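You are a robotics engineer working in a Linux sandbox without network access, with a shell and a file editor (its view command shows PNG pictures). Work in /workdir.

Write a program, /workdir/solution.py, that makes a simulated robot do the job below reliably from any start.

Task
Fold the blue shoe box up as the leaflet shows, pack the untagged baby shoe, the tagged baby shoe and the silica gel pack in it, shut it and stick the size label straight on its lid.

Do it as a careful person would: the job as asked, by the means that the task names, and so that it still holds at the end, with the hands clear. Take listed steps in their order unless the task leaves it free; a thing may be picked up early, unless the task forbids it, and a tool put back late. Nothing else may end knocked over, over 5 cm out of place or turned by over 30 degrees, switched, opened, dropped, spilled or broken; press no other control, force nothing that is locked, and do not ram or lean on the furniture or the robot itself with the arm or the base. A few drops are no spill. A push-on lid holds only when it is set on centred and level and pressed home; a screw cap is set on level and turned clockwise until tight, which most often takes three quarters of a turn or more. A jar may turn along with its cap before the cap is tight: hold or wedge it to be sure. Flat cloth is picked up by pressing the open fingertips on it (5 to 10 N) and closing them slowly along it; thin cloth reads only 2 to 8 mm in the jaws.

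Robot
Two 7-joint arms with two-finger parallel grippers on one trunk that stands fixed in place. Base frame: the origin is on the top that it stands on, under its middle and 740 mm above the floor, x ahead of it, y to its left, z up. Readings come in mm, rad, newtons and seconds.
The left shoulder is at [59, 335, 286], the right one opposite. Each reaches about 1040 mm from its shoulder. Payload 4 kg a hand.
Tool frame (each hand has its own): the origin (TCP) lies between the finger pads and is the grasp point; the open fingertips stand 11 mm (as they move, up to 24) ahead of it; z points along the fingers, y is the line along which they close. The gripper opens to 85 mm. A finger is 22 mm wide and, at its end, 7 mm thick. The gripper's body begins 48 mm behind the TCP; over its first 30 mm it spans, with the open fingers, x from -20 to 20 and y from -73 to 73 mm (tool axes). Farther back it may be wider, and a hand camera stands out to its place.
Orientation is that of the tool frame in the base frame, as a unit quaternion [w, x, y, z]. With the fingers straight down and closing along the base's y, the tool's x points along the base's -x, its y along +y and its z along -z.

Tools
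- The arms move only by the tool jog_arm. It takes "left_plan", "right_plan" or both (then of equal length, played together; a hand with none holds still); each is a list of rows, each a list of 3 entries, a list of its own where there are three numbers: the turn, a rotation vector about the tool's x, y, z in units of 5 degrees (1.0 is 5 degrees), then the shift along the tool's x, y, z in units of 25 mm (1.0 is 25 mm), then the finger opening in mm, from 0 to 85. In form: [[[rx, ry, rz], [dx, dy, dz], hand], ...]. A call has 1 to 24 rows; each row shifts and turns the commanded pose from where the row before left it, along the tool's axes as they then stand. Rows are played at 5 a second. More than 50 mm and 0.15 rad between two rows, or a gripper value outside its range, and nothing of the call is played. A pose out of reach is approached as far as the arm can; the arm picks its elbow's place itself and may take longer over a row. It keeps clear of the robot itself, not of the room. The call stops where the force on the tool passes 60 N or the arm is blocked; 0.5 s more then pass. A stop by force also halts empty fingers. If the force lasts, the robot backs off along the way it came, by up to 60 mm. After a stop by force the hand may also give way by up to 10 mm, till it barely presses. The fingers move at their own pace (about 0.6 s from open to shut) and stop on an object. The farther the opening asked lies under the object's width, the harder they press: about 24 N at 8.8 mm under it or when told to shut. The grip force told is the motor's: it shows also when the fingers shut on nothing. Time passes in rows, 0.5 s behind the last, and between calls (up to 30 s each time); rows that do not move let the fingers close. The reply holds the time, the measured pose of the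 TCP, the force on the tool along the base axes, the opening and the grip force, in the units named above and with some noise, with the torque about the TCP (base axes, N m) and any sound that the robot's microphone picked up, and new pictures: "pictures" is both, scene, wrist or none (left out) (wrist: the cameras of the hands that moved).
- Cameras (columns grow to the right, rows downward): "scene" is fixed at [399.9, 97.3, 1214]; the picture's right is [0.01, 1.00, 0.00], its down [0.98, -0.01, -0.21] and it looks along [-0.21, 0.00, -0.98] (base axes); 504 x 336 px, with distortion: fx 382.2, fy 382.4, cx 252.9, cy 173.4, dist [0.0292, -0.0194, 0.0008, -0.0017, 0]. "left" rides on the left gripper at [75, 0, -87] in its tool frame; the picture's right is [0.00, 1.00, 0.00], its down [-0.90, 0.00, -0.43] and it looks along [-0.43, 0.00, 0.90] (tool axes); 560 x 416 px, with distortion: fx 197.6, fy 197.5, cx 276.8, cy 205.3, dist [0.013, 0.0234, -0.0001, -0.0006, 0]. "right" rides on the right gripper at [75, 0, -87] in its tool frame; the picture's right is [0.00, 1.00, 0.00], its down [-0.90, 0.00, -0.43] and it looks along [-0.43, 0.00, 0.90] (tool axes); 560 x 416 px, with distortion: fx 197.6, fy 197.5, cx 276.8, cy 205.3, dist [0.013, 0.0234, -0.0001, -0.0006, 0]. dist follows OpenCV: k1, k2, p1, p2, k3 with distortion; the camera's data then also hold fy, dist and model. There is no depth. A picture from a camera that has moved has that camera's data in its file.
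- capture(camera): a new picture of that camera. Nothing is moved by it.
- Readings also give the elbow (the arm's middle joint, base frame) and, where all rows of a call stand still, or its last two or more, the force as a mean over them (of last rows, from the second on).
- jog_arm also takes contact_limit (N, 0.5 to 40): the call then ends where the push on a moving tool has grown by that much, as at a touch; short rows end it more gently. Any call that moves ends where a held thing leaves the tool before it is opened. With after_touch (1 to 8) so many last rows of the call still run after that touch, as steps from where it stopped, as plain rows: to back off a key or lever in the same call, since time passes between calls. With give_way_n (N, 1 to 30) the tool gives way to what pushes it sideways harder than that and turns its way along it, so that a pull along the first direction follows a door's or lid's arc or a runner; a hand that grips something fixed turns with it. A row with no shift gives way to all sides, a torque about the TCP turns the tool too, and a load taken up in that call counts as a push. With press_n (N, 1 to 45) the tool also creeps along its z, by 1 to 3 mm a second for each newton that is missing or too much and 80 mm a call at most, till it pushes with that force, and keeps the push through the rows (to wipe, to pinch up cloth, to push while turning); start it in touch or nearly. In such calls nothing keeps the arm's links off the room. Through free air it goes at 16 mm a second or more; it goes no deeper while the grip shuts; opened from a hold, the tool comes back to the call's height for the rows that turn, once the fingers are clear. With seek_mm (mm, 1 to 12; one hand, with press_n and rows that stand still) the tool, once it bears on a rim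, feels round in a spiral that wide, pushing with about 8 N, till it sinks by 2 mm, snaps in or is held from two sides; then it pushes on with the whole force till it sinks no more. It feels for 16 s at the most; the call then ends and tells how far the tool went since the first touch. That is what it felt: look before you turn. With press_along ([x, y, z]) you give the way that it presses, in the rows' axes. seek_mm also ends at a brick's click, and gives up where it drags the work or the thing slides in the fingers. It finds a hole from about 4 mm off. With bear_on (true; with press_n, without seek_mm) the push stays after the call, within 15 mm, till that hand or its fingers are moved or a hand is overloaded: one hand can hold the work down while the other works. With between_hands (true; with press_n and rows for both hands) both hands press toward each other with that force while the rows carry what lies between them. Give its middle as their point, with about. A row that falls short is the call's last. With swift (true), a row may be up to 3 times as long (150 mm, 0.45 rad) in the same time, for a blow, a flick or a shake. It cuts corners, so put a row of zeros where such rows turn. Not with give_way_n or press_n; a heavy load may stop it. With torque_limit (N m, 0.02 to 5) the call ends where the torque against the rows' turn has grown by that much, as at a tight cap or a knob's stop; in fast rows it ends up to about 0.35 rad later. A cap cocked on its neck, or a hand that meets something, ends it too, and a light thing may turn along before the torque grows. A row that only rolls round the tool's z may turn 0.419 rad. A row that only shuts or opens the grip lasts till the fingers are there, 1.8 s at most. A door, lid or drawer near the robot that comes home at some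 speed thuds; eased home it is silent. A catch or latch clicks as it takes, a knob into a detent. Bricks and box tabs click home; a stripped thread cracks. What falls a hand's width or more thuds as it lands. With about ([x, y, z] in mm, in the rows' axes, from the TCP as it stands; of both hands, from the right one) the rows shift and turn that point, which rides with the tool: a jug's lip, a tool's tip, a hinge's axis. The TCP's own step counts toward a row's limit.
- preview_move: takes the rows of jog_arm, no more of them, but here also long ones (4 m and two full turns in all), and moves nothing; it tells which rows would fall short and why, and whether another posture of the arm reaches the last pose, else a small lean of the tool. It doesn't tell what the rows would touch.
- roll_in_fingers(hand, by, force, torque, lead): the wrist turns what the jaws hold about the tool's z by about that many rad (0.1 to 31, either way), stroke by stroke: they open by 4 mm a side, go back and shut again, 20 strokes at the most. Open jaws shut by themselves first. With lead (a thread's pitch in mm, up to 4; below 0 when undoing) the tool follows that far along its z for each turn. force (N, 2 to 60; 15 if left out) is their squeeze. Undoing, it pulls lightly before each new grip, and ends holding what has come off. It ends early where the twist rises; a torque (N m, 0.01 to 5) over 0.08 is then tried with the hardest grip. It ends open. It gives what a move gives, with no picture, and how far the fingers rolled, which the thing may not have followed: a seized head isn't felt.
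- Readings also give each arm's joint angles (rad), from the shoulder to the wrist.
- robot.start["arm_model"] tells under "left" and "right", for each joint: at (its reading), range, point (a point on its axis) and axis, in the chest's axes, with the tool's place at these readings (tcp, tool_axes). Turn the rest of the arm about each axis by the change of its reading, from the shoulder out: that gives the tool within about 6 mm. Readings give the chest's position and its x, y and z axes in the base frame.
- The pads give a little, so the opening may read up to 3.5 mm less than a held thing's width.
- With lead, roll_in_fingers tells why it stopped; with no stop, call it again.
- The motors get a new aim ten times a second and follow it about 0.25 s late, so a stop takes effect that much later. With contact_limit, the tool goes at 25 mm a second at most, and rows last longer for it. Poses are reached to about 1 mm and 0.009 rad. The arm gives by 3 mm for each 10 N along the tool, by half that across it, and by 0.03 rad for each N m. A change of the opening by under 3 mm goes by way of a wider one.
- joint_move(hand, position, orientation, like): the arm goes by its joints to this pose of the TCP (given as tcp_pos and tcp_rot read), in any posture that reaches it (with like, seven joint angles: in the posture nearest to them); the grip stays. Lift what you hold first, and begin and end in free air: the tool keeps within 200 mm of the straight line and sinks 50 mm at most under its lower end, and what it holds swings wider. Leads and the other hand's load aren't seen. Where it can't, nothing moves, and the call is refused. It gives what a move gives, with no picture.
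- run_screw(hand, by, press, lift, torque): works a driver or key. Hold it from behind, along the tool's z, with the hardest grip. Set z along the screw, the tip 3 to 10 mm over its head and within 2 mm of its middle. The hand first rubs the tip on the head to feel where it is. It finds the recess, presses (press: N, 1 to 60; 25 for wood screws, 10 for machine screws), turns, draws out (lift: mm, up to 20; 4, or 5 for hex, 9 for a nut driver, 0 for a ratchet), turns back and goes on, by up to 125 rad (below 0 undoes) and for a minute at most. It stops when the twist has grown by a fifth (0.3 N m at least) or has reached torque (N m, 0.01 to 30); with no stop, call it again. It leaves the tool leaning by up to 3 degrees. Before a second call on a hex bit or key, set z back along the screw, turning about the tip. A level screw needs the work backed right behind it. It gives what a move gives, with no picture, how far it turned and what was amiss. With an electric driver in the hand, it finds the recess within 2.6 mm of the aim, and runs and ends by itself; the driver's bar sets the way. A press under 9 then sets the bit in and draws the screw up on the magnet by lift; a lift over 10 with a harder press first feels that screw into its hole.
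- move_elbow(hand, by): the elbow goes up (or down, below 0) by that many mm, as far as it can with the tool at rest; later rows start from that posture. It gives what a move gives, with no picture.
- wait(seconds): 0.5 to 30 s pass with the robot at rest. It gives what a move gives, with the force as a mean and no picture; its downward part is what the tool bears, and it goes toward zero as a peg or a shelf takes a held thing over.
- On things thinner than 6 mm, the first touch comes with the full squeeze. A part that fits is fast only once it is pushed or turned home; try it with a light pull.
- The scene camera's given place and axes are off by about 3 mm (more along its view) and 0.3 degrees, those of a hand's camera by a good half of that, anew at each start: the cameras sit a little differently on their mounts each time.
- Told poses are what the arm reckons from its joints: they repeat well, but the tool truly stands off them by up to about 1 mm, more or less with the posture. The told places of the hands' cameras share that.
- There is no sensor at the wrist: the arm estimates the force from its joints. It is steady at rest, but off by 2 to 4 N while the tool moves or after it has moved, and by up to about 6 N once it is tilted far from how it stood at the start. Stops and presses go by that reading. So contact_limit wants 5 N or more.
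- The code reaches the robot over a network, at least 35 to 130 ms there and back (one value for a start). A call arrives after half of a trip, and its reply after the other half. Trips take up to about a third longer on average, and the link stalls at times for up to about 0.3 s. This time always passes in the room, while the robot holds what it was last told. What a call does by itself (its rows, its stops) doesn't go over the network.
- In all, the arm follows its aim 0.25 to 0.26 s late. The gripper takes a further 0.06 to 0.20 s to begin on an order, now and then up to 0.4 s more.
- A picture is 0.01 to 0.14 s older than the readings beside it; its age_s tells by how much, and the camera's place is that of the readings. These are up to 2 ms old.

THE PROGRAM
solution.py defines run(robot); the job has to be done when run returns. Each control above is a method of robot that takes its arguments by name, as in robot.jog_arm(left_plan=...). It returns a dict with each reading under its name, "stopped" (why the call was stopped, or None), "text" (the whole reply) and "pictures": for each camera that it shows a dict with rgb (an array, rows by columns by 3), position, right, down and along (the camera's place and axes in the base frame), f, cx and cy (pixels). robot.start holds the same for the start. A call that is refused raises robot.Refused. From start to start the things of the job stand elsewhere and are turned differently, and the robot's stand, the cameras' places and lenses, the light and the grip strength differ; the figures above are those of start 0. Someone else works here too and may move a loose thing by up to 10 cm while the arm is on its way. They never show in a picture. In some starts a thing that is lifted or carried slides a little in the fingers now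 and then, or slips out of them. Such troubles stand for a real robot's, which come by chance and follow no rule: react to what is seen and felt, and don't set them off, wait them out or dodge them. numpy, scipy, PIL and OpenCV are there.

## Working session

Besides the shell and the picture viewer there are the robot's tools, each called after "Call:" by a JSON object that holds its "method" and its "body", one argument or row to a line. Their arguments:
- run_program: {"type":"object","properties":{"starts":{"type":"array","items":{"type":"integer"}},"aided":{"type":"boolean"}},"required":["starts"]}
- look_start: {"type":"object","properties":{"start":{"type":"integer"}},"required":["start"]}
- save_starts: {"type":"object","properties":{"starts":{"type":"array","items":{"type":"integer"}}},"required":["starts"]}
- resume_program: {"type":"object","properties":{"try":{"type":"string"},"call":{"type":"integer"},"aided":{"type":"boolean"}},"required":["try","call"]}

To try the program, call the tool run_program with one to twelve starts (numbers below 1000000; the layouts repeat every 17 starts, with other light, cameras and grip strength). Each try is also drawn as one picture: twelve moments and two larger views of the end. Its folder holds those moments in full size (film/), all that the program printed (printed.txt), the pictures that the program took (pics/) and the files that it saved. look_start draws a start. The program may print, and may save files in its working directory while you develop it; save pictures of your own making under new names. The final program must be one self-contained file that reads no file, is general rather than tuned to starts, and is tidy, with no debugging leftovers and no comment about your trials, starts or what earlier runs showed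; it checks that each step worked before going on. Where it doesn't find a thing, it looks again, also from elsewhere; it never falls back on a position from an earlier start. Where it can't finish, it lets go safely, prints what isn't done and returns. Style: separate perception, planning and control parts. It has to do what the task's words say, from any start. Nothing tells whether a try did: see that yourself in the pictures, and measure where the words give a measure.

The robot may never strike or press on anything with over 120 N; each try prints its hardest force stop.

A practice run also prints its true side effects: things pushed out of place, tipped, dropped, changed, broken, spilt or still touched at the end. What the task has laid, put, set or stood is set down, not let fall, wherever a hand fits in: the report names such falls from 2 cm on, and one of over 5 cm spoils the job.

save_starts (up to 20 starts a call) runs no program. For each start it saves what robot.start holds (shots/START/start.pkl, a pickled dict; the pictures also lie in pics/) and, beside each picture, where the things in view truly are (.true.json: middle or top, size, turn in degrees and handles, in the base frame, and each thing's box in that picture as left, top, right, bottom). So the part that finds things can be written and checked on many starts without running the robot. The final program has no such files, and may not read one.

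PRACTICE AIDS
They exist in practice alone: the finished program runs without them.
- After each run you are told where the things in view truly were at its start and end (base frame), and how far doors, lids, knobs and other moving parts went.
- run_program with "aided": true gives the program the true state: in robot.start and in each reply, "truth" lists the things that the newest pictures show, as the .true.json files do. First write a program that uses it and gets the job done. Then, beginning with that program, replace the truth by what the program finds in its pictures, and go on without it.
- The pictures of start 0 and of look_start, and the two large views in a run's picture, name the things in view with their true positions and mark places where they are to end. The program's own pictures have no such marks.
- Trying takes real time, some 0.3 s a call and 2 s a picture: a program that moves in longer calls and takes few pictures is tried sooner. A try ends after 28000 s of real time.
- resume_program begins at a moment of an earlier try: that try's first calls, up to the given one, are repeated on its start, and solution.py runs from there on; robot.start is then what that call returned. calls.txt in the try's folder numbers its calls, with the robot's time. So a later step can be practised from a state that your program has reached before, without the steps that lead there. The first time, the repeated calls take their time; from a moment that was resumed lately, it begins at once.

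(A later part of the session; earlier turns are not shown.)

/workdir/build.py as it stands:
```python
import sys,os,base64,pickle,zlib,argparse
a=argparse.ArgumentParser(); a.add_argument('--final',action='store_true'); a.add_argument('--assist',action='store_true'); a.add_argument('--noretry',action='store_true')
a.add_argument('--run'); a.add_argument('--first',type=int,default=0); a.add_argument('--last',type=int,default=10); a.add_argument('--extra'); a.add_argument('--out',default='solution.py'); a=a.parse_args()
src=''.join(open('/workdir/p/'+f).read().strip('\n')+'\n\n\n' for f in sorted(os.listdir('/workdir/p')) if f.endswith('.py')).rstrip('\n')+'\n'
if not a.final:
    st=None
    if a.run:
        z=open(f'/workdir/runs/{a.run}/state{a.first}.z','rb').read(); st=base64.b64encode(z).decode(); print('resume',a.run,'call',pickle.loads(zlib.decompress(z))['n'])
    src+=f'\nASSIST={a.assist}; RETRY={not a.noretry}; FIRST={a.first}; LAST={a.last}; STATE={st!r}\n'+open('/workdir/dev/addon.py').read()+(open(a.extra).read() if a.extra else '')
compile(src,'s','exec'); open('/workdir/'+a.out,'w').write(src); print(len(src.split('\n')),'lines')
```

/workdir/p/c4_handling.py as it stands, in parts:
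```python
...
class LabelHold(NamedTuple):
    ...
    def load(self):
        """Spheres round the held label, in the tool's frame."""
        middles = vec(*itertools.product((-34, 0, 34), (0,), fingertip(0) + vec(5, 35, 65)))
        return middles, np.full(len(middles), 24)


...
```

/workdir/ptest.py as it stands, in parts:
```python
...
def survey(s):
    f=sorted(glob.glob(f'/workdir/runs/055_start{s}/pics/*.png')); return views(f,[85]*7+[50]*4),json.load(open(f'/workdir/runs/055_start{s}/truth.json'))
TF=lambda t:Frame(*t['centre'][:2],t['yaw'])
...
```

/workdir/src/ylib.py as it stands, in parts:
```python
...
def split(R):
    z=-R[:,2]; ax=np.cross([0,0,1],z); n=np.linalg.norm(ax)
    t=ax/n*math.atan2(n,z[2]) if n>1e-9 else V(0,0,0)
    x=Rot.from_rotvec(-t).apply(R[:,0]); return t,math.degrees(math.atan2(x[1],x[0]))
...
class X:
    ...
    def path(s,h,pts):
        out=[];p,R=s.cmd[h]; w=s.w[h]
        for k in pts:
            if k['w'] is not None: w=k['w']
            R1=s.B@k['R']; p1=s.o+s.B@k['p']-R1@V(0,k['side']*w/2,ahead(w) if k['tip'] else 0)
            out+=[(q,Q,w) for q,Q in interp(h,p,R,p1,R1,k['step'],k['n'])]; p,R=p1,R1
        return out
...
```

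```bash
cd /workdir; grep -n "^LOOKOUTS" -A4 p/*.py; python build.py; (python mtest.py 0 | grep -v click | tail -4) ; python build.py --final; cp -r p p_072; cp solution.py sol_072.py; tail -15 solution.py; grep -n "open(\|print(" solution.py
```

```text
p/c4_handling.py:7:LOOKOUTS = ((300, 330, 420, 0), (330, 560, 330, 40), (520, 330, 350, 130), (120, 650, 330, -60), (420, 170, 330, 100))
p/c4_handling.py-8-PARKED = (400, 600, 330, 40)
p/c4_handling.py-9-
p/c4_handling.py-10-
p/c4_handling.py-11-def lookout(hand, place):
2975 lines
== 10 stick the label on call 175 t401
  PLAN choose_label_hold (('left', 0, 45), ('left', 0, 35), 0.0) 0s
  PLAN choose_label_hold (('left', 0, 45), ('left', 0, 35), 0.0) 0s
== END call 261 t523
2827 lines
        stick_label(self.cell, with_retries(peel_label, self.cell))
        self.cell.travel({hand: lookout(hand, PARKED) for hand in HANDS})


def run(robot):
    job = Job(robot)
    steps = job.steps()
    for number, (_, step) in enumerate(steps):
        try:
            step()
        except (Trouble, robot.Refused) as trouble:
            job.cell.let_go()
            print(f'Stopped: {trouble}. Not done: {"; ".join(name for name, _ in steps[number:])}.')
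            return
    print('The box is folded, packed, shut and labelled.')
2824:            print(f'Stopped: {trouble}. Not done: {"; ".join(name for name, _ in steps[number:])}.')
2826:    print('The box is folded, packed, shut and labelled.')
```

Call:
{"method": "run_program", "body": {
  "starts": [136,137,138,139,140,141,142,143,150,151,152,149]
}}

```text
start 136: the program ran to its end; ended at 712 s after 366 calls; force stops 0; side effects: none; picture: runs/072_start136/film.png
truly, at the start (base frame, mm): blue shoe box middle [227.0, 219.0, 2.0], turned 84.0 degrees; untagged baby shoe middle [237.0, -278.0, 31.0], turned -35.0 degrees; blue shoe box inside top [223.0, 219.0, 3.0], turned 84.0 degrees; tagged baby shoe middle [230.0, -121.0, 31.0], turned 86.0 degrees; silica gel pack middle [94.0, -75.0, 13.0], turned 128.0 degrees; size label middle [261.0, 594.0, 75.0], turned 76.0 degrees; blue shoe box left front ear middle [316.0, 74.0, 2.0], turned to -0.0 degrees (shut 90.0, open 0.0); shoe strap middle [223.0, -121.0, 46.0], turned to -0.0 degrees (shut 0.0, open 110.0); blue shoe box left wall top middle [209.0, 33.0, 2.0], turned to 0.0 degrees (shut 90.0, open 0.0); blue shoe box left outer wall middle [213.0, 74.0, 2.0], turned to -0.0 degrees (shut 90.0, open 0.0); baby shoe tag middle [204.0, -120.0, 52.0], turned to -0.0 degrees (shut -10.0, open 30.0); blue shoe box left inner wall middle [205.0, -7.0, 2.0], turned to 0.0 degrees (shut 90.0, open 0.0); blue shoe box front wall middle [330.0, 209.0, 2.0], turned to 0.0 degrees (shut 90.0, open 0.0); label feeder middle [225.0, 603.0, 38.0], turned 76.0 degrees; blue shoe box left back ear middle [112.0, 95.0, 2.0], turned to 0.0 degrees (shut 90.0, open 0.0); shoe strap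 middle [241.0, -272.0, 46.0], turned to -0.0 degrees (shut 0.0, open 110.0)
truly, at the end (base frame, mm): size label middle [300.0, 143.0, 75.0], turned 80.0 degrees; label feeder middle [225.0, 602.0, 38.0], turned 76.0 degrees
truly, parts that move: blue shoe box left front ear turns from 90 (shut) to 0 (open) degrees: -0 at the start, -45 to 96.6 on the way, 89.6 at the end; shoe strap turns from 0 (shut) to 110 (open) degrees: -0 at the start, -0 to -0 on the way, -0 at the end; blue shoe box left wall top turns from 90 (shut) to 0 (open) degrees: 0 at the start, 0 to 87.5 on the way, 84.4 at the end; blue shoe box left outer wall turns from 90 (shut) to 0 (open) degrees: -0 at the start, -1.7 to 90.4 on the way, 89.6 at the end; baby shoe tag turns from -10 (shut) to 30 (open) degrees: -0 at the start, -0 to -0 on the way, -0 at the end; blue shoe box left inner wall turns from 90 (shut) to 0 (open) degrees: 0 at the start, -0.1 to 126.6 on the way, 95 at the end; blue shoe box front wall turns from 90 (shut) to 0 (open) degrees: 0 at the start, 0 to 145.6 on the way, 89.5 at the end; blue shoe box left back ear turns from 90 (shut) to 0 (open) degrees: 0 at the start, 0 to 90.4 on the way, 89.6 at the end
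The box is folded, packed, shut and labelled.

start 137: the program ran to its end; ended at 812 s after 378 calls; force stops 0; side effects: none; picture: runs/072_start137/film.png
truly, at the start (base frame, mm): blue shoe box middle [480.0, -92.0, 2.0], turned 144.0 degrees; untagged baby shoe middle [803.0, -417.0, 31.0], turned -26.0 degrees; blue shoe box inside top [478.0, -95.0, 3.0], turned 144.0 degrees; tagged baby shoe middle [653.0, -372.0, 31.0], turned 136.0 degrees; silica gel pack middle [444.0, -440.0, 13.0], turned -110.0 degrees; size label middle [184.0, -48.0, 75.0], turned 110.0 degrees; blue shoe box left lid wing middle [459.0, -333.0, 2.0], turned to 0.0 degrees (shut 90.0, open 0.0); baby shoe tag middle [635.0, -391.0, 52.0], turned to 0.0 degrees (shut -10.0, open 30.0); blue shoe box tuck flap middle [300.0, -338.0, 2.0], turned to -0.0 degrees (shut 90.0, open 0.0); shoe strap middle [648.0, -376.0, 46.0], turned to -0.0 degrees (shut 0.0, open 110.0); leaflet middle [233.0, -605.0, 133.0], turned 145.0 degrees; blue shoe box lid middle [358.0, -259.0, 2.0], turned to -0.0 degrees (shut 90.0, open 0.0); blue shoe box left back ear middle [529.0, -255.0, 2.0], turned to 0.0 degrees (shut 90.0, open 0.0); blue shoe box right outer wall middle [362.0, -6.0, 2.0], turned to -0.0 degrees (shut 90.0, open 0.0); blue shoe box right wall top middle [329.0, 18.0, 2.0], turned to 0.0 degrees (shut 90.0, open 0.0); blue shoe box right back ear middle [311.0, -95.0, 2.0], turned to 0.0 degrees (shut 90.0, open 0.0)
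truly, at the end (base frame, mm): size label middle [286.0, 168.0, 76.0], turned 83.0 degrees; leaflet middle [233.0, -605.0, 133.0], turned 145.0 degrees; masking tape middle [410.0, -863.0, 13.0], turned 135.0 degrees; blue shoe box right wall top middle [293.0, 251.0, 77.0], turned to 81.9 degrees (shut 90.0, open 0.0)
truly, parts that move: blue shoe box left lid wing turns from 90 (shut) to 0 (open) degrees: 0 at the start, 0 to 92.9 on the way, 89 at the end; baby shoe tag turns from -10 (shut) to 30 (open) degrees: 0 at the start, 0 to 0 on the way, 0 at the end; blue shoe box tuck flap turns from 90 (shut) to 0 (open) degrees: -0 at the start, -0 to 99.1 on the way, 83.5 at the end; shoe strap turns from 0 (shut) to 110 (open) degrees: -0 at the start, -0 to -0 on the way, -0 at the end; blue shoe box lid turns from 90 (shut) to 0 (open) degrees: -0 at the start, -0.2 to 95.8 on the way, 95.8 at the end; blue shoe box left back ear turns from 90 (shut) to 0 (open) degrees: 0 at the start, 0 to 90 on the way, 89.6 at the end; blue shoe box right outer wall turns from 90 (shut) to 0 (open) degrees: -0 at the start, -0.8 to 90.4 on the way, 89.7 at the end; blue shoe box right wall top turns from 90 (shut) to 0 (open) degrees: 0 at the start, -0.4 to 86.9 on the way, 81.9 at the end
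The box is folded, packed, shut and labelled.

start 138: the program ran to its end; ended at 692 s after 345 calls; force stops 0; side effects: none; picture: runs/072_start138/film.png
truly, at the start (base frame, mm): blue shoe box middle [267.0, -253.0, 2.0], turned 76.0 degrees; untagged baby shoe middle [228.0, -683.0, 31.0], turned -142.0 degrees; blue shoe box inside top [263.0, -252.0, 3.0], turned 76.0 degrees; tagged baby shoe middle [235.0, -560.0, 31.0], turned 87.0 degrees; size label middle [212.0, 137.0, 75.0], turned 127.0 degrees; blue shoe box right inner wall middle [323.0, -33.0, 2.0], turned to 0.0 degrees (shut 90.0, open 0.0); blue shoe box right wall top middle [313.0, -72.0, 2.0], turned to 0.0 degrees (shut 90.0, open 0.0); blue shoe box right outer wall middle [303.0, -112.0, 2.0], turned to -0.0 degrees (shut 90.0, open 0.0); blue shoe box right front ear middle [400.0, -148.0, 2.0], turned to -0.0 degrees (shut 90.0, open 0.0); blue shoe box right back ear middle [201.0, -97.0, 2.0], turned to 0.0 degrees (shut 90.0, open 0.0); label feeder middle [182.0, 115.0, 38.0], turned 127.0 degrees; shoe strap middle [228.0, -559.0, 46.0], turned to -0.0 degrees (shut 0.0, open 110.0); baby shoe tag middle [208.0, -559.0, 52.0], turned to -0.0 degrees (shut -10.0, open 30.0); blue shoe box left front ear middle [333.0, -409.0, 2.0], turned to -0.0 degrees (shut 90.0, open 0.0); blue shoe box front wall middle [368.0, -279.0, 2.0], turned to 0.0 degrees (shut 90.0, open 0.0); shoe strap middle [232.0, -689.0, 46.0], turned to -0.0 degrees (shut 0.0, open 110.0)
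truly, at the end (base frame, mm): blue shoe box middle [294.0, -125.0, 2.0], turned 100.0 degrees; size label middle [292.0, -105.0, 76.0], turned 100.0 degrees
truly, parts that move: blue shoe box right inner wall turns from 90 (shut) to 0 (open) degrees: 0 at the start, 0 to 128.5 on the way, 95.4 at the end; blue shoe box right wall top turns from 90 (shut) to 0 (open) degrees: 0 at the start, -1.2 to 87.8 on the way, 84.3 at the end; blue shoe box right outer wall turns from 90 (shut) to 0 (open) degrees: -0 at the start, -0.6 to 90.5 on the way, 89.7 at the end; blue shoe box right front ear turns from 90 (shut) to 0 (open) degrees: -0 at the start, -45.7 to 95.6 on the way, 89.6 at the end; blue shoe box right back ear turns from 90 (shut) to 0 (open) degrees: 0 at the start, 0 to 90 on the way, 89.6 at the end; shoe strap turns from 0 (shut) to 110 (open) degrees: -0 at the start, -0 to -0 on the way, -0 at the end; baby shoe tag turns from -10 (shut) to 30 (open) degrees: -0 at the start, -0 to -0 on the way, 0 at the end; blue shoe box left front ear turns from 90 (shut) to 0 (open) degrees: -0 at the start, -27.9 to 96.5 on the way, 89.6 at the end
The box is folded, packed, shut and labelled.

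start 139: the program ran to its end; ended at 808 s after 379 calls; force stops 0; side effects: none; picture: runs/072_start139/film.png
truly, at the start (base frame, mm): blue shoe box middle [314.0, -191.0, 2.0], turned 107.0 degrees; untagged baby shoe middle [249.0, -605.0, 31.0], turned 30.0 degrees; blue shoe box inside top [310.0, -193.0, 3.0], turned 107.0 degrees; tagged baby shoe middle [0.0, -446.0, 31.0], turned -98.0 degrees; silica gel pack middle [86.0, -591.0, 13.0], turned -9.0 degrees; size label middle [185.0, 157.0, 75.0], turned 53.0 degrees; blue shoe box right front ear middle [373.0, -32.0, 2.0], turned to -0.0 degrees (shut 90.0, open 0.0); blue shoe box left inner wall middle [381.0, -409.0, 2.0], turned to 0.0 degrees (shut 90.0, open 0.0); blue shoe box right outer wall middle [271.0, -52.0, 2.0], turned to -0.0 degrees (shut 90.0, open 0.0); blue shoe box left wall top middle [369.0, -370.0, 2.0], turned to 0.0 degrees (shut 90.0, open 0.0); blue shoe box right wall top middle [259.0, -13.0, 2.0], turned to 0.0 degrees (shut 90.0, open 0.0); blue shoe box right inner wall middle [248.0, 26.0, 2.0], turned to 0.0 degrees (shut 90.0, open 0.0); blue shoe box front wall middle [413.0, -161.0, 2.0], turned to 0.0 degrees (shut 90.0, open 0.0); blue shoe box left outer wall middle [357.0, -331.0, 2.0], turned to -0.0 degrees (shut 90.0, open 0.0); shoe strap middle [245.0, -599.0, 46.0], turned to -0.0 degrees (shut 0.0, open 110.0); blue shoe box left front ear middle [452.0, -290.0, 2.0], turned to -0.0 degrees (shut 90.0, open 0.0)
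truly, at the end (base frame, mm): blue shoe box middle [295.0, -123.0, 2.0], turned 100.0 degrees; size label middle [295.0, -103.0, 76.0], turned 99.0 degrees
truly, parts that move: blue shoe box right front ear turns from 90 (shut) to 0 (open) degrees: -0 at the start, -45.9 to 96.7 on the way, 89.6 at the end; blue shoe box left inner wall turns from 90 (shut) to 0 (open) degrees: 0 at the start, 0 to 131.1 on the way, 96.1 at the end; blue shoe box right outer wall turns from 90 (shut) to 0 (open) degrees: -0 at the start, -0.5 to 90.3 on the way, 89.7 at the end; blue shoe box left wall top turns from 90 (shut) to 0 (open) degrees: 0 at the start, -1.4 to 93 on the way, 84.1 at the end; blue shoe box right wall top turns from 90 (shut) to 0 (open) degrees: 0 at the start, -0.7 to 88.1 on the way, 83 at the end; blue shoe box right inner wall turns from 90 (shut) to 0 (open) degrees: 0 at the start, -0.1 to 125.8 on the way, 97.3 at the end; blue shoe box front wall turns from 90 (shut) to 0 (open) degrees: 0 at the start, 0 to 146.8 on the way, 89.2 at the end; blue shoe box left outer wall turns from 90 (shut) to 0 (open) degrees: -0 at the start, -0 to 90.4 on the way, 89.7 at the end
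The box is folded, packed, shut and labelled.

start 140: the program ran to its end; ended at 877 s after 393 calls; force stops 0; side effects: none; picture: runs/072_start140/film.png
truly, at the start (base frame, mm): blue shoe box middle [291.0, 38.0, 2.0], turned 112.0 degrees; untagged baby shoe middle [218.0, -415.0, 31.0], turned -36.0 degrees; blue shoe box inside top [287.0, 37.0, 3.0], turned 112.0 degrees; tagged baby shoe middle [217.0, -276.0, 31.0], turned 77.0 degrees; silica gel pack middle [75.0, -224.0, 13.0], turned 137.0 degrees; size label middle [256.0, 393.0, 75.0], turned 90.0 degrees; shoe strap middle [222.0, -410.0, 46.0], turned to -0.0 degrees (shut 0.0, open 110.0); blue shoe box left front ear middle [437.0, -48.0, 2.0], turned to -0.0 degrees (shut 90.0, open 0.0); blue shoe box front wall middle [387.0, 78.0, 2.0], turned to 0.0 degrees (shut 90.0, open 0.0); blue shoe box left inner wall middle [376.0, -172.0, 2.0], turned to 0.0 degrees (shut 90.0, open 0.0); shoe strap middle [210.0, -274.0, 46.0], turned to -0.0 degrees (shut 0.0, open 110.0); baby shoe tag middle [192.0, -270.0, 52.0], turned to -0.0 degrees (shut -10.0, open 30.0); blue shoe box left wall top middle [361.0, -135.0, 2.0], turned to 0.0 degrees (shut 90.0, open 0.0); blue shoe box right front ear middle [335.0, 202.0, 2.0], turned to -0.0 degrees (shut 90.0, open 0.0); blue shoe box left outer wall middle [346.0, -97.0, 2.0], turned to -0.0 degrees (shut 90.0, open 0.0)
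truly, at the end (base frame, mm): size label middle [309.0, 151.0, 75.0], turned 80.0 degrees; label feeder middle [221.0, 394.0, 38.0], turned 91.0 degrees
truly, parts that move: shoe strap turns from 0 (shut) to 110 (open) degrees: -0 at the start, -0 to -0 on the way, -0 at the end; blue shoe box left front ear turns from 90 (shut) to 0 (open) degrees: -0 at the start, -27.9 to 96.9 on the way, 89.6 at the end; blue shoe box front wall turns from 90 (shut) to 0 (open) degrees: 0 at the start, 0 to 147 on the way, 89.4 at the end; blue shoe box left inner wall turns from 90 (shut) to 0 (open) degrees: 0 at the start, 0 to 127.2 on the way, 94.1 at the end; shoe strap turns from 0 (shut) to 110 (open) degrees: -0 at the start, -0 to -0 on the way, -0 at the end; baby shoe tag turns from -10 (shut) to 30 (open) degrees: -0 at the start, -0 to -0 on the way, 0 at the end; blue shoe box left wall top turns from 90 (shut) to 0 (open) degrees: 0 at the start, -1.2 to 91.4 on the way, 86.3 at the end; blue shoe box right front ear turns from 90 (shut) to 0 (open) degrees: -0 at the start, -46.2 to 96.7 on the way, 89.6 at the end
The box is folded, packed, shut and labelled.

start 141: the program ran to its end; ended at 739 s after 364 calls; force stops 0; side effects: none; picture: runs/072_start141/film.png
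truly, at the start (base frame, mm): blue shoe box middle [313.0, 265.0, 2.0], turned 101.0 degrees; untagged baby shoe middle [97.0, -198.0, 31.0], turned 58.0 degrees; blue shoe box inside top [309.0, 264.0, 3.0], turned 101.0 degrees; tagged baby shoe middle [204.0, -29.0, 31.0], turned 141.0 degrees; silica gel pack middle [101.0, -33.0, 13.0], turned -21.0 degrees; size label middle [108.0, 531.0, 75.0], turned 83.0 degrees; blue shoe box left inner wall middle [355.0, 41.0, 2.0], turned to 0.0 degrees (shut 90.0, open 0.0); blue shoe box left wall top middle [347.0, 81.0, 2.0], turned to 0.0 degrees (shut 90.0, open 0.0); blue shoe box left outer wall middle [340.0, 121.0, 2.0], turned to -0.0 degrees (shut 90.0, open 0.0); shoe strap middle [200.0, -35.0, 46.0], turned to -0.0 degrees (shut 0.0, open 110.0); baby shoe tag middle [188.0, -50.0, 52.0], turned to 0.0 degrees (shut -10.0, open 30.0); blue shoe box left front ear middle [438.0, 151.0, 2.0], turned to -0.0 degrees (shut 90.0, open 0.0); blue shoe box right front ear middle [389.0, 416.0, 2.0], turned to -0.0 degrees (shut 90.0, open 0.0); blue shoe box left back ear middle [237.0, 113.0, 2.0], turned to 0.0 degrees (shut 90.0, open 0.0); blue shoe box right outer wall middle [286.0, 408.0, 2.0], turned to -0.0 degrees (shut 90.0, open 0.0); blue shoe box right wall top middle [278.0, 448.0, 2.0], turned to 0.0 degrees (shut 90.0, open 0.0)
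truly, at the end (base frame, mm): size label middle [304.0, 142.0, 76.0], turned 81.0 degrees; label feeder middle [75.0, 536.0, 38.0], turned 83.0 degrees
truly, parts that move: blue shoe box left inner wall turns from 90 (shut) to 0 (open) degrees: 0 at the start, 0 to 126.8 on the way, 97.7 at the end; blue shoe box left wall top turns from 90 (shut) to 0 (open) degrees: 0 at the start, -0.9 to 87.5 on the way, 81.8 at the end; blue shoe box left outer wall turns from 90 (shut) to 0 (open) degrees: -0 at the start, -0.8 to 90.4 on the way, 89.7 at the end; shoe strap turns from 0 (shut) to 110 (open) degrees: -0 at the start, -0 to -0 on the way, -0 at the end; baby shoe tag turns from -10 (shut) to 30 (open) degrees: 0 at the start, 0 to 0 on the way, 0 at the end; blue shoe box left front ear turns from 90 (shut) to 0 (open) degrees: -0 at the start, -45.7 to 96.3 on the way, 89.6 at the end; blue shoe box right front ear turns from 90 (shut) to 0 (open) degrees: -0 at the start, -27.9 to 95.1 on the way, 89.6 at the end; blue shoe box left back ear turns from 90 (shut) to 0 (open) degrees: 0 at the start, 0 to 90 on the way, 89.6 at the end
The box is folded, packed, shut and labelled.

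start 142: the program ran to its end; ended at 671 s after 340 calls; force stops 0; side effects: none; picture: runs/072_start142/film.png
truly, at the start (base frame, mm): blue shoe box middle [338.0, 244.0, 2.0], turned 74.0 degrees; untagged baby shoe middle [55.0, -139.0, 31.0], turned 65.0 degrees; blue shoe box inside top [334.0, 245.0, 3.0], turned 74.0 degrees; tagged baby shoe middle [313.0, -176.0, 31.0], turned -44.0 degrees; silica gel pack middle [102.0, 23.0, 13.0], turned 57.0 degrees; size label middle [286.0, 624.0, 75.0], turned 101.0 degrees; label feeder middle [249.0, 616.0, 38.0], turned 101.0 degrees; blue shoe box left front ear middle [400.0, 86.0, 2.0], turned to -0.0 degrees (shut 90.0, open 0.0); blue shoe box right inner wall middle [399.0, 463.0, 2.0], turned to 0.0 degrees (shut 90.0, open 0.0); blue shoe box left wall top middle [287.0, 64.0, 2.0], turned to 0.0 degrees (shut 90.0, open 0.0); blue shoe box left outer wall middle [298.0, 103.0, 2.0], turned to -0.0 degrees (shut 90.0, open 0.0); blue shoe box left inner wall middle [277.0, 25.0, 2.0], turned to 0.0 degrees (shut 90.0, open 0.0); baby shoe tag middle [331.0, -157.0, 52.0], turned to 0.0 degrees (shut -10.0, open 30.0); blue shoe box right wall top middle [388.0, 424.0, 2.0], turned to 0.0 degrees (shut 90.0, open 0.0); shoe strap middle [318.0, -171.0, 46.0], turned to -0.0 degrees (shut 0.0, open 110.0); blue shoe box front wall middle [438.0, 216.0, 2.0], turned to 0.0 degrees (shut 90.0, open 0.0)
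truly, at the end (base frame, mm): size label middle [306.0, 142.0, 75.0], turned 80.0 degrees; label feeder middle [250.0, 616.0, 38.0], turned 101.0 degrees
truly, parts that move: blue shoe box left front ear turns from 90 (shut) to 0 (open) degrees: -0 at the start, -45.8 to 95.3 on the way, 89.6 at the end; blue shoe box right inner wall turns from 90 (shut) to 0 (open) degrees: 0 at the start, -0.1 to 131.6 on the way, 95.4 at the end; blue shoe box left wall top turns from 90 (shut) to 0 (open) degrees: 0 at the start, -0.9 to 87.2 on the way, 82.9 at the end; blue shoe box left outer wall turns from 90 (shut) to 0 (open) degrees: -0 at the start, -1.6 to 90.4 on the way, 89.7 at the end; blue shoe box left inner wall turns from 90 (shut) to 0 (open) degrees: 0 at the start, 0 to 130.2 on the way, 96.7 at the end; baby shoe tag turns from -10 (shut) to 30 (open) degrees: 0 at the start, 0 to 0 on the way, 0 at the end; blue shoe box right wall top turns from 90 (shut) to 0 (open) degrees: 0 at the start, -1.2 to 92.5 on the way, 84.9 at the end; shoe strap turns from 0 (shut) to 110 (open) degrees: -0 at the start, -0 to -0 on the way, -0 at the end
The box is folded, packed, shut and labelled.

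start 143: the program ran to its end; ended at 729 s after 351 calls; force stops 0; side effects: none; picture: runs/072_start143/film.png
truly, at the start (base frame, mm): blue shoe box middle [313.0, 76.0, 2.0], turned 87.0 degrees; untagged baby shoe middle [32.0, -156.0, 31.0], turned 10.0 degrees; blue shoe box inside top [309.0, 76.0, 3.0], turned 87.0 degrees; tagged baby shoe middle [222.0, -278.0, 31.0], turned 92.0 degrees; silica gel pack middle [152.0, -185.0, 13.0], turned 16.0 degrees; size label middle [341.0, 421.0, 75.0], turned 102.0 degrees; blue shoe box right front ear middle [421.0, 206.0, 2.0], turned to -0.0 degrees (shut 90.0, open 0.0); blue shoe box left front ear middle [409.0, -64.0, 2.0], turned to -0.0 degrees (shut 90.0, open 0.0); blue shoe box left inner wall middle [302.0, -151.0, 2.0], turned to 0.0 degrees (shut 90.0, open 0.0); blue shoe box left wall top middle [304.0, -111.0, 2.0], turned to 0.0 degrees (shut 90.0, open 0.0); blue shoe box right wall top middle [321.0, 262.0, 2.0], turned to 0.0 degrees (shut 90.0, open 0.0); blue shoe box left outer wall middle [306.0, -70.0, 2.0], turned to -0.0 degrees (shut 90.0, open 0.0); blue shoe box right inner wall middle [323.0, 303.0, 2.0], turned to 0.0 degrees (shut 90.0, open 0.0); blue shoe box right outer wall middle [319.0, 222.0, 2.0], turned to -0.0 degrees (shut 90.0, open 0.0); label feeder middle [305.0, 413.0, 38.0], turned 102.0 degrees; shoe strap middle [215.0, -278.0, 46.0], turned to -0.0 degrees (shut 0.0, open 110.0)
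truly, at the end (base frame, mm): blue shoe box middle [294.0, 122.0, 2.0], turned 80.0 degrees; size label middle [302.0, 142.0, 76.0], turned 79.0 degrees; label feeder middle [307.0, 413.0, 38.0], turned 102.0 degrees
truly, parts that move: blue shoe box right front ear turns from 90 (shut) to 0 (open) degrees: -0 at the start, -27 to 95.2 on the way, 89.6 at the end; blue shoe box left front ear turns from 90 (shut) to 0 (open) degrees: -0 at the start, -45.6 to 96.1 on the way, 89.6 at the end; blue shoe box left inner wall turns from 90 (shut) to 0 (open) degrees: 0 at the start, 0 to 127.4 on the way, 95 at the end; blue shoe box left wall top turns from 90 (shut) to 0 (open) degrees: 0 at the start, -1.4 to 88.4 on the way, 84.6 at the end; blue shoe box right wall top turns from 90 (shut) to 0 (open) degrees: 0 at the start, -1.2 to 89.8 on the way, 83 at the end; blue shoe box left outer wall turns from 90 (shut) to 0 (open) degrees: -0 at the start, -0.3 to 90.4 on the way, 89.7 at the end; blue shoe box right inner wall turns from 90 (shut) to 0 (open) degrees: 0 at the start, -0.1 to 127.8 on the way, 97.3 at the end; blue shoe box right outer wall turns from 90 (shut) to 0 (open) degrees: -0 at the start, -0 to 90.4 on the way, 89.7 at the end
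The box is folded, packed, shut and labelled.

start 150: the program ran to its end; ended at 1024 s after 453 calls; force stops 0; side effects: none; picture: runs/072_start150/film.png
truly, at the start (base frame, mm): blue shoe box middle [238.0, 221.0, 2.0], turned -119.0 degrees; untagged baby shoe middle [86.0, 656.0, 31.0], turned 72.0 degrees; blue shoe box inside top [242.0, 219.0, 3.0], turned -119.0 degrees; tagged baby shoe middle [166.0, 528.0, 31.0], turned -116.0 degrees; silica gel pack middle [33.0, 569.0, 13.0], turned -177.0 degrees; size label middle [206.0, -90.0, 75.0], turned -126.0 degrees; blue shoe box right lid wing middle [360.0, 12.0, 2.0], turned to 0.0 degrees (shut 90.0, open 0.0); leaflet middle [638.0, 436.0, 133.0], turned -77.0 degrees; label feeder middle [236.0, -112.0, 38.0], turned -126.0 degrees; blue shoe box lid middle [420.0, 122.0, 2.0], turned to -0.0 degrees (shut 90.0, open 0.0); blue shoe box right back ear middle [264.0, 53.0, 2.0], turned to 0.0 degrees (shut 90.0, open 0.0); blue shoe box tuck flap middle [506.0, 75.0, 2.0], turned to -0.0 degrees (shut 90.0, open 0.0); blue shoe box back wall middle [330.0, 171.0, 2.0], turned to -0.0 degrees (shut 90.0, open 0.0); masking tape middle [670.0, 750.0, 13.0], turned -90.0 degrees; blue shoe box left inner wall middle [347.0, 420.0, 2.0], turned to 0.0 degrees (shut 90.0, open 0.0); shoe strap middle [172.0, 525.0, 46.0], turned to -0.0 degrees (shut 0.0, open 110.0)
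truly, at the end (base frame, mm): size label middle [287.0, 124.0, 76.0], turned 80.0 degrees; leaflet middle [638.0, 436.0, 133.0], turned -77.0 degrees; pink insole middle [355.0, -844.0, 20.0], turned -90.0 degrees; insole rest middle [355.0, -845.0, 9.0], turned -90.0 degrees; masking tape middle [670.0, 750.0, 13.0], turned -90.0 degrees
truly, parts that move: blue shoe box right lid wing turns from 90 (shut) to 0 (open) degrees: 0 at the start, -0.3 to 93 on the way, 88.3 at the end; blue shoe box lid turns from 90 (shut) to 0 (open) degrees: -0 at the start, -0 to 95.4 on the way, 95.4 at the end; blue shoe box right back ear turns from 90 (shut) to 0 (open) degrees: 0 at the start, 0 to 90 on the way, 89.6 at the end; blue shoe box tuck flap turns from 90 (shut) to 0 (open) degrees: -0 at the start, -0 to 100 on the way, 83.9 at the end; blue shoe box back wall turns from 90 (shut) to 0 (open) degrees: -0 at the start, -0 to 87.1 on the way, 86.6 at the end; blue shoe box left inner wall turns from 90 (shut) to 0 (open) degrees: 0 at the start, -0.1 to 123.6 on the way, 96.8 at the end; shoe strap turns from 0 (shut) to 110 (open) degrees: -0 at the start, -0 to -0 on the way, -0 at the end; blue shoe box left outer wall turns from 90 (shut) to 0 (open) degrees: -0 at the start, -0 to 90.3 on the way, 89.7 at the end
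The box is folded, packed, shut and labelled.

start 151: the program ran to its end; ended at 639 s after 318 calls; force stops 0; side effects: none; picture: runs/072_start151/film.png
truly, at the start (base frame, mm): blue shoe box middle [338.0, -176.0, 2.0], turned 88.0 degrees; untagged baby shoe middle [293.0, -594.0, 31.0], turned 19.0 degrees; blue shoe box inside top [334.0, -176.0, 3.0], turned 88.0 degrees; tagged baby shoe middle [67.0, -599.0, 31.0], turned 65.0 degrees; silica gel pack middle [204.0, -498.0, 13.0], turned -139.0 degrees; size label middle [139.0, 118.0, 75.0], turned 81.0 degrees; blue shoe box right front ear middle [446.0, -45.0, 2.0], turned to -0.0 degrees (shut 90.0, open 0.0); shoe strap middle [291.0, -588.0, 46.0], turned to -0.0 degrees (shut 0.0, open 110.0); blue shoe box front wall middle [442.0, -180.0, 2.0], turned to 0.0 degrees (shut 90.0, open 0.0); blue shoe box left inner wall middle [328.0, -403.0, 2.0], turned to 0.0 degrees (shut 90.0, open 0.0); blue shoe box left wall top middle [330.0, -363.0, 2.0], turned to 0.0 degrees (shut 90.0, open 0.0); blue shoe box left front ear middle [435.0, -315.0, 2.0], turned to -0.0 degrees (shut 90.0, open 0.0); blue shoe box left outer wall middle [332.0, -322.0, 2.0], turned to -0.0 degrees (shut 90.0, open 0.0); blue shoe box right outer wall middle [344.0, -30.0, 2.0], turned to -0.0 degrees (shut 90.0, open 0.0); blue shoe box right wall top middle [346.0, 11.0, 2.0], turned to 0.0 degrees (shut 90.0, open 0.0); blue shoe box right inner wall middle [347.0, 51.0, 2.0], turned to 0.0 degrees (shut 90.0, open 0.0)
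truly, at the end (base frame, mm): blue shoe box middle [296.0, -126.0, 2.0], turned 100.0 degrees; size label middle [294.0, -103.0, 76.0], turned 100.0 degrees
truly, parts that move: blue shoe box right front ear turns from 90 (shut) to 0 (open) degrees: -0 at the start, -44.4 to 97.3 on the way, 89.6 at the end; shoe strap turns from 0 (shut) to 110 (open) degrees: -0 at the start, -0 to -0 on the way, -0 at the end; blue shoe box front wall turns from 90 (shut) to 0 (open) degrees: 0 at the start, 0 to 146.1 on the way, 89.9 at the end; blue shoe box left inner wall turns from 90 (shut) to 0 (open) degrees: 0 at the start, 0 to 129 on the way, 96.9 at the end; blue shoe box left wall top turns from 90 (shut) to 0 (open) degrees: 0 at the start, -1 to 91.3 on the way, 83.4 at the end; blue shoe box left front ear turns from 90 (shut) to 0 (open) degrees: -0 at the start, -26.1 to 95.9 on the way, 89.6 at the end; blue shoe box left outer wall turns from 90 (shut) to 0 (open) degrees: -0 at the start, -0 to 90.4 on the way, 89.7 at the end; blue shoe box right outer wall turns from 90 (shut) to 0 (open) degrees: -0 at the start, -0.4 to 90.4 on the way, 89.7 at the end
The box is folded, packed, shut and labelled.

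start 152: the program ran to its end; ended at 713 s after 360 calls; force stops 0; side effects: none; picture: runs/072_start152/film.png
truly, at the start (base frame, mm): blue shoe box middle [276.0, 90.0, 2.0], turned 88.0 degrees; untagged baby shoe middle [356.0, -306.0, 31.0], turned -113.0 degrees; blue shoe box inside top [272.0, 90.0, 3.0], turned 88.0 degrees; tagged baby shoe middle [11.0, -168.0, 31.0], turned 103.0 degrees; silica gel pack middle [157.0, -242.0, 13.0], turned 171.0 degrees; size label middle [327.0, 458.0, 75.0], turned 124.0 degrees; blue shoe box right front ear middle [382.0, 222.0, 2.0], turned to -0.0 degrees (shut 90.0, open 0.0); blue shoe box front wall middle [380.0, 87.0, 2.0], turned to 0.0 degrees (shut 90.0, open 0.0); shoe strap middle [363.0, -309.0, 46.0], turned to -0.0 degrees (shut 0.0, open 110.0); blue shoe box right outer wall middle [280.0, 236.0, 2.0], turned to -0.0 degrees (shut 90.0, open 0.0); blue shoe box right wall top middle [281.0, 277.0, 2.0], turned to 0.0 degrees (shut 90.0, open 0.0); blue shoe box right inner wall middle [282.0, 317.0, 2.0], turned to 0.0 degrees (shut 90.0, open 0.0); blue shoe box left front ear middle [375.0, -48.0, 2.0], turned to -0.0 degrees (shut 90.0, open 0.0); label feeder middle [296.0, 437.0, 38.0], turned 124.0 degrees; blue shoe box right back ear middle [177.0, 228.0, 2.0], turned to 0.0 degrees (shut 90.0, open 0.0); blue shoe box back wall middle [172.0, 93.0, 2.0], turned to -0.0 degrees (shut 90.0, open 0.0)
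truly, at the end (base frame, mm): blue shoe box middle [296.0, 123.0, 2.0], turned 80.0 degrees; size label middle [304.0, 142.0, 75.0], turned 81.0 degrees; label feeder middle [297.0, 438.0, 38.0], turned 123.0 degrees
truly, parts that move: blue shoe box right front ear turns from 90 (shut) to 0 (open) degrees: -0 at the start, -27.5 to 95 on the way, 89.6 at the end; blue shoe box front wall turns from 90 (shut) to 0 (open) degrees: 0 at the start, 0 to 146.5 on the way, 89.9 at the end; shoe strap turns from 0 (shut) to 110 (open) degrees: -0 at the start, -0 to -0 on the way, -0 at the end; blue shoe box right outer wall turns from 90 (shut) to 0 (open) degrees: -0 at the start, -0 to 90.4 on the way, 89.7 at the end; blue shoe box right wall top turns from 90 (shut) to 0 (open) degrees: 0 at the start, -1.1 to 92.5 on the way, 84.6 at the end; blue shoe box right inner wall turns from 90 (shut) to 0 (open) degrees: 0 at the start, 0 to 128.2 on the way, 95.7 at the end; blue shoe box left front ear turns from 90 (shut) to 0 (open) degrees: -0 at the start, -45.9 to 96.4 on the way, 89.6 at the end; blue shoe box right back ear turns from 90 (shut) to 0 (open) degrees: 0 at the start, 0 to 90 on the way, 89.6 at the end
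The box is folded, packed, shut and labelled.

start 149: the program ran to its end; ended at 697 s after 341 calls; force stops 0; side effects: none; picture: runs/072_start149/film.png
truly, at the start (base frame, mm): blue shoe box middle [293.0, -202.0, 2.0], turned 106.0 degrees; untagged baby shoe middle [151.0, -710.0, 31.0], turned -5.0 degrees; blue shoe box inside top [289.0, -203.0, 3.0], turned 106.0 degrees; tagged baby shoe middle [346.0, -654.0, 31.0], turned -1.0 degrees; silica gel pack middle [161.0, -519.0, 13.0], turned 80.0 degrees; size label middle [193.0, 122.0, 75.0], turned 87.0 degrees; shoe strap middle [151.0, -703.0, 46.0], turned to -0.0 degrees (shut 0.0, open 110.0); blue shoe box right front ear middle [354.0, -44.0, 2.0], turned to -0.0 degrees (shut 90.0, open 0.0); blue shoe box front wall middle [393.0, -173.0, 2.0], turned to 0.0 degrees (shut 90.0, open 0.0); baby shoe tag middle [346.0, -628.0, 52.0], turned to 0.0 degrees (shut -10.0, open 30.0); shoe strap middle [346.0, -647.0, 46.0], turned to -0.0 degrees (shut 0.0, open 110.0); blue shoe box right outer wall middle [252.0, -62.0, 2.0], turned to -0.0 degrees (shut 90.0, open 0.0); blue shoe box left front ear middle [429.0, -304.0, 2.0], turned to -0.0 degrees (shut 90.0, open 0.0); blue shoe box right wall top middle [241.0, -23.0, 2.0], turned to 0.0 degrees (shut 90.0, open 0.0); blue shoe box right inner wall middle [230.0, 16.0, 2.0], turned to 0.0 degrees (shut 90.0, open 0.0); blue shoe box left lid wing middle [129.0, -380.0, 2.0], turned to 0.0 degrees (shut 90.0, open 0.0)
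truly, at the end (base frame, mm): blue shoe box middle [302.0, -124.0, 2.0], turned 99.0 degrees; size label middle [304.0, -102.0, 75.0], turned 100.0 degrees
truly, parts that move: shoe strap turns from 0 (shut) to 110 (open) degrees: -0 at the start, -0 to -0 on the way, -0 at the end; blue shoe box right front ear turns from 90 (shut) to 0 (open) degrees: -0 at the start, -45.9 to 95.5 on the way, 89.6 at the end; blue shoe box front wall turns from 90 (shut) to 0 (open) degrees: 0 at the start, 0 to 146.5 on the way, 89.1 at the end; baby shoe tag turns from -10 (shut) to 30 (open) degrees: 0 at the start, 0 to 0 on the way, 0 at the end; shoe strap turns from 0 (shut) to 110 (open) degrees: -0 at the start, -0 to -0 on the way, -0 at the end; blue shoe box right outer wall turns from 90 (shut) to 0 (open) degrees: -0 at the start, -1.1 to 90.3 on the way, 89.7 at the end; blue shoe box left front ear turns from 90 (shut) to 0 (open) degrees: -0 at the start, -27.4 to 94.8 on the way, 89.6 at the end; blue shoe box right wall top turns from 90 (shut) to 0 (open) degrees: 0 at the start, -1 to 88.2 on the way, 84.7 at the end
The box is folded, packed, shut and labelled.
```

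```bash
cd /workdir; ls runs/072_start136 runs/072_start136/film; ls runs/072_start136/pics | wc -l; ls runs/072_start136/pics | tail -12; cat runs/072_start136/printed.txt; python -c "
from PIL import Image
print(Image.open('runs/072_start136/film.png').size)"
```

```text
runs/072_start136:
calls.txt
film
film.png
pics
printed.txt
solution.py

runs/072_start136/film:
00_0s.png
01_33s.png
02_69s.png
03_109s.png
04_144s.png
05_205s.png
06_259s.png
07_357s.png
08_419s.png
09_566s.png
10_655s.png
11_712s.png
190
388_right.json
388_right.png
389_scene.json
389_scene.png
406_left.json
406_left.png
407_right.json
407_right.png
408_left.json
408_left.png
409_right.json
409_right.png
The box is folded, packed, shut and labelled.
(1280, 1000)
```

View /workdir/runs/072_start136/film.png

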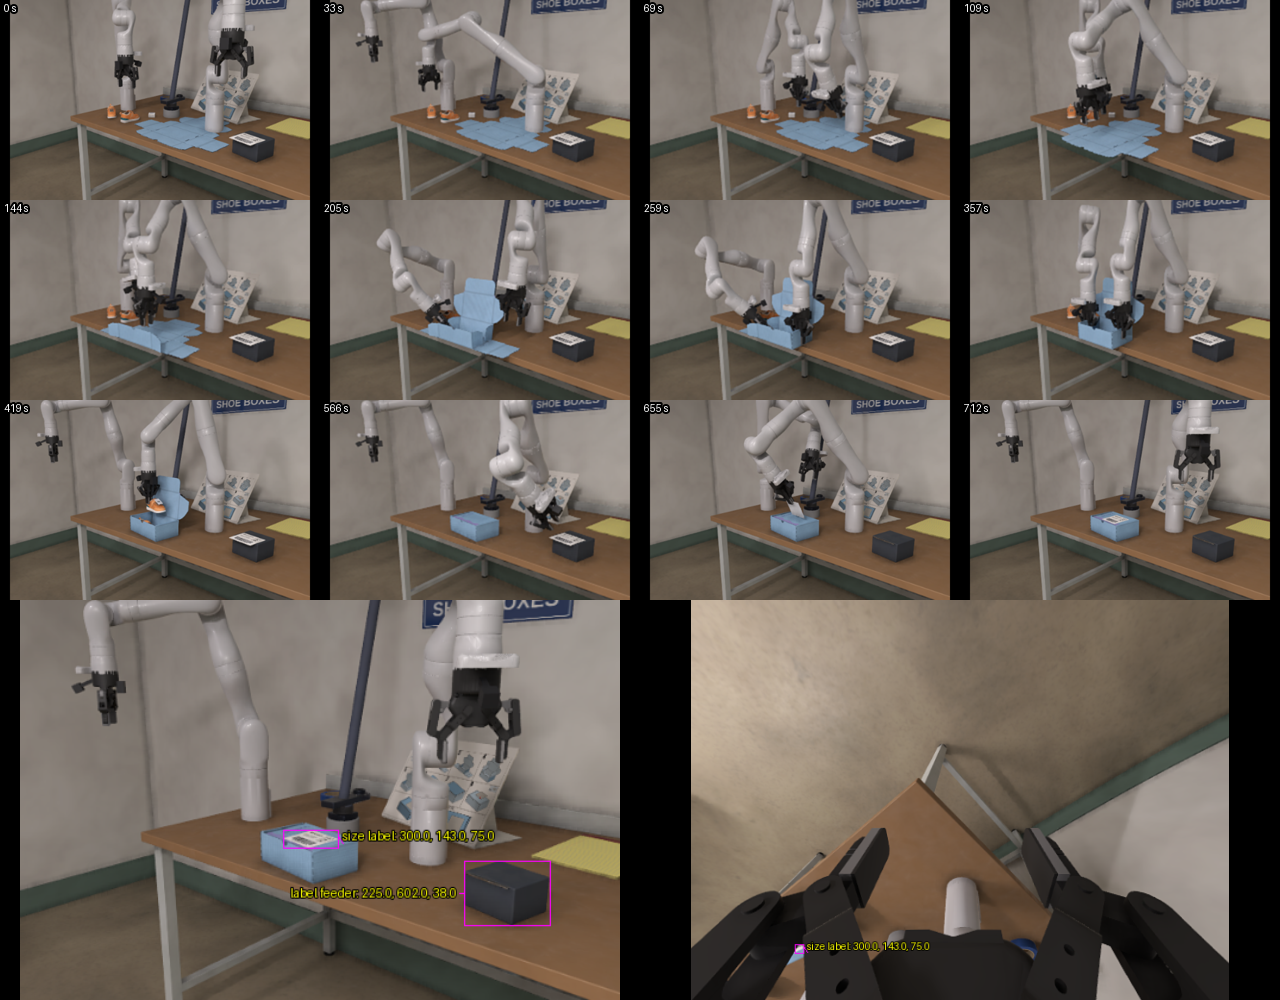

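```bash
cd /workdir; cat > /tmp/mont.py <<'E'
import sys,glob,os,cv2,numpy as np,json
run=sys.argv[1]
dirs=sorted(glob.glob(f'/workdir/runs/{run}_start*'))
ends=[];ins=[]
for d in dirs:
    P=sorted([p for p in glob.glob(d+'/pics/*.png') if 'scene' not in p],key=lambda p:int(os.path.basename(p).split('_')[0]))
    s=d.split('start')[1]
    def tag(im,t): im=im.copy(); cv2.putText(im,t,(4,16),0,0.55,(0,255,255),2); return im
    # end: the one of the last two with more blue
    def blue(im):
        h=cv2.cvtColor(im,cv2.COLOR_BGR2HSV); return (h[...,0]>90)&(h[...,0]<120)&(h[...,1]>50)&(h[...,2]>70)
    im=max((cv2.imread(p) for p in P[-2:]),key=lambda i:blue(i).sum())
    ys,xs=np.nonzero(blue(im)); cx,cy=int(np.median(xs)),int(np.median(ys))
    x0=np.clip(cx-130,0,560-260); y0=np.clip(cy-110,0,416-220)
    ends.append(tag(cv2.resize(im[y0:y0+220,x0:x0+260],(325,275)),s))
    best=None
    for p in P[::-1]:
        im=cv2.imread(p); h=cv2.cvtColor(im,cv2.COLOR_BGR2HSV)
        j=json.load(open(p[:-4]+'.json'))
        o=(h[...,0]>4)&(h[...,0]<20)&(h[...,1]>150)&(h[...,2]>130)
        b=blue(im); hull=np.zeros(b.shape,np.uint8)
        if b.sum()>8000:
            cv2.fillConvexPoly(hull,cv2.convexHull(np.argwhere(cv2.erode(b.astype(np.uint8),np.ones((5,5))))[:,::-1].astype(np.int32)),1)
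            if (o&(hull>0)).sum()>1500 and j['along'][2]<-0.85: best=p; break
    ins.append(tag(cv2.resize(cv2.imread(best),(325,241)),s+' '+os.path.basename(best)) if best else np.zeros((241,325,3),np.uint8))
def grid(L,c=4):
    L=L+[np.zeros_like(L[0])]*(-len(L)%c); return np.vstack([np.hstack(L[i:i+c]) for i in range(0,len(L),c)])
cv2.imwrite('/workdir/v/ends.png',grid(ends)); cv2.imwrite('/workdir/v/ins.png',grid(ins))
E
python /tmp/mont.py 072
```

```text
(no output)
```

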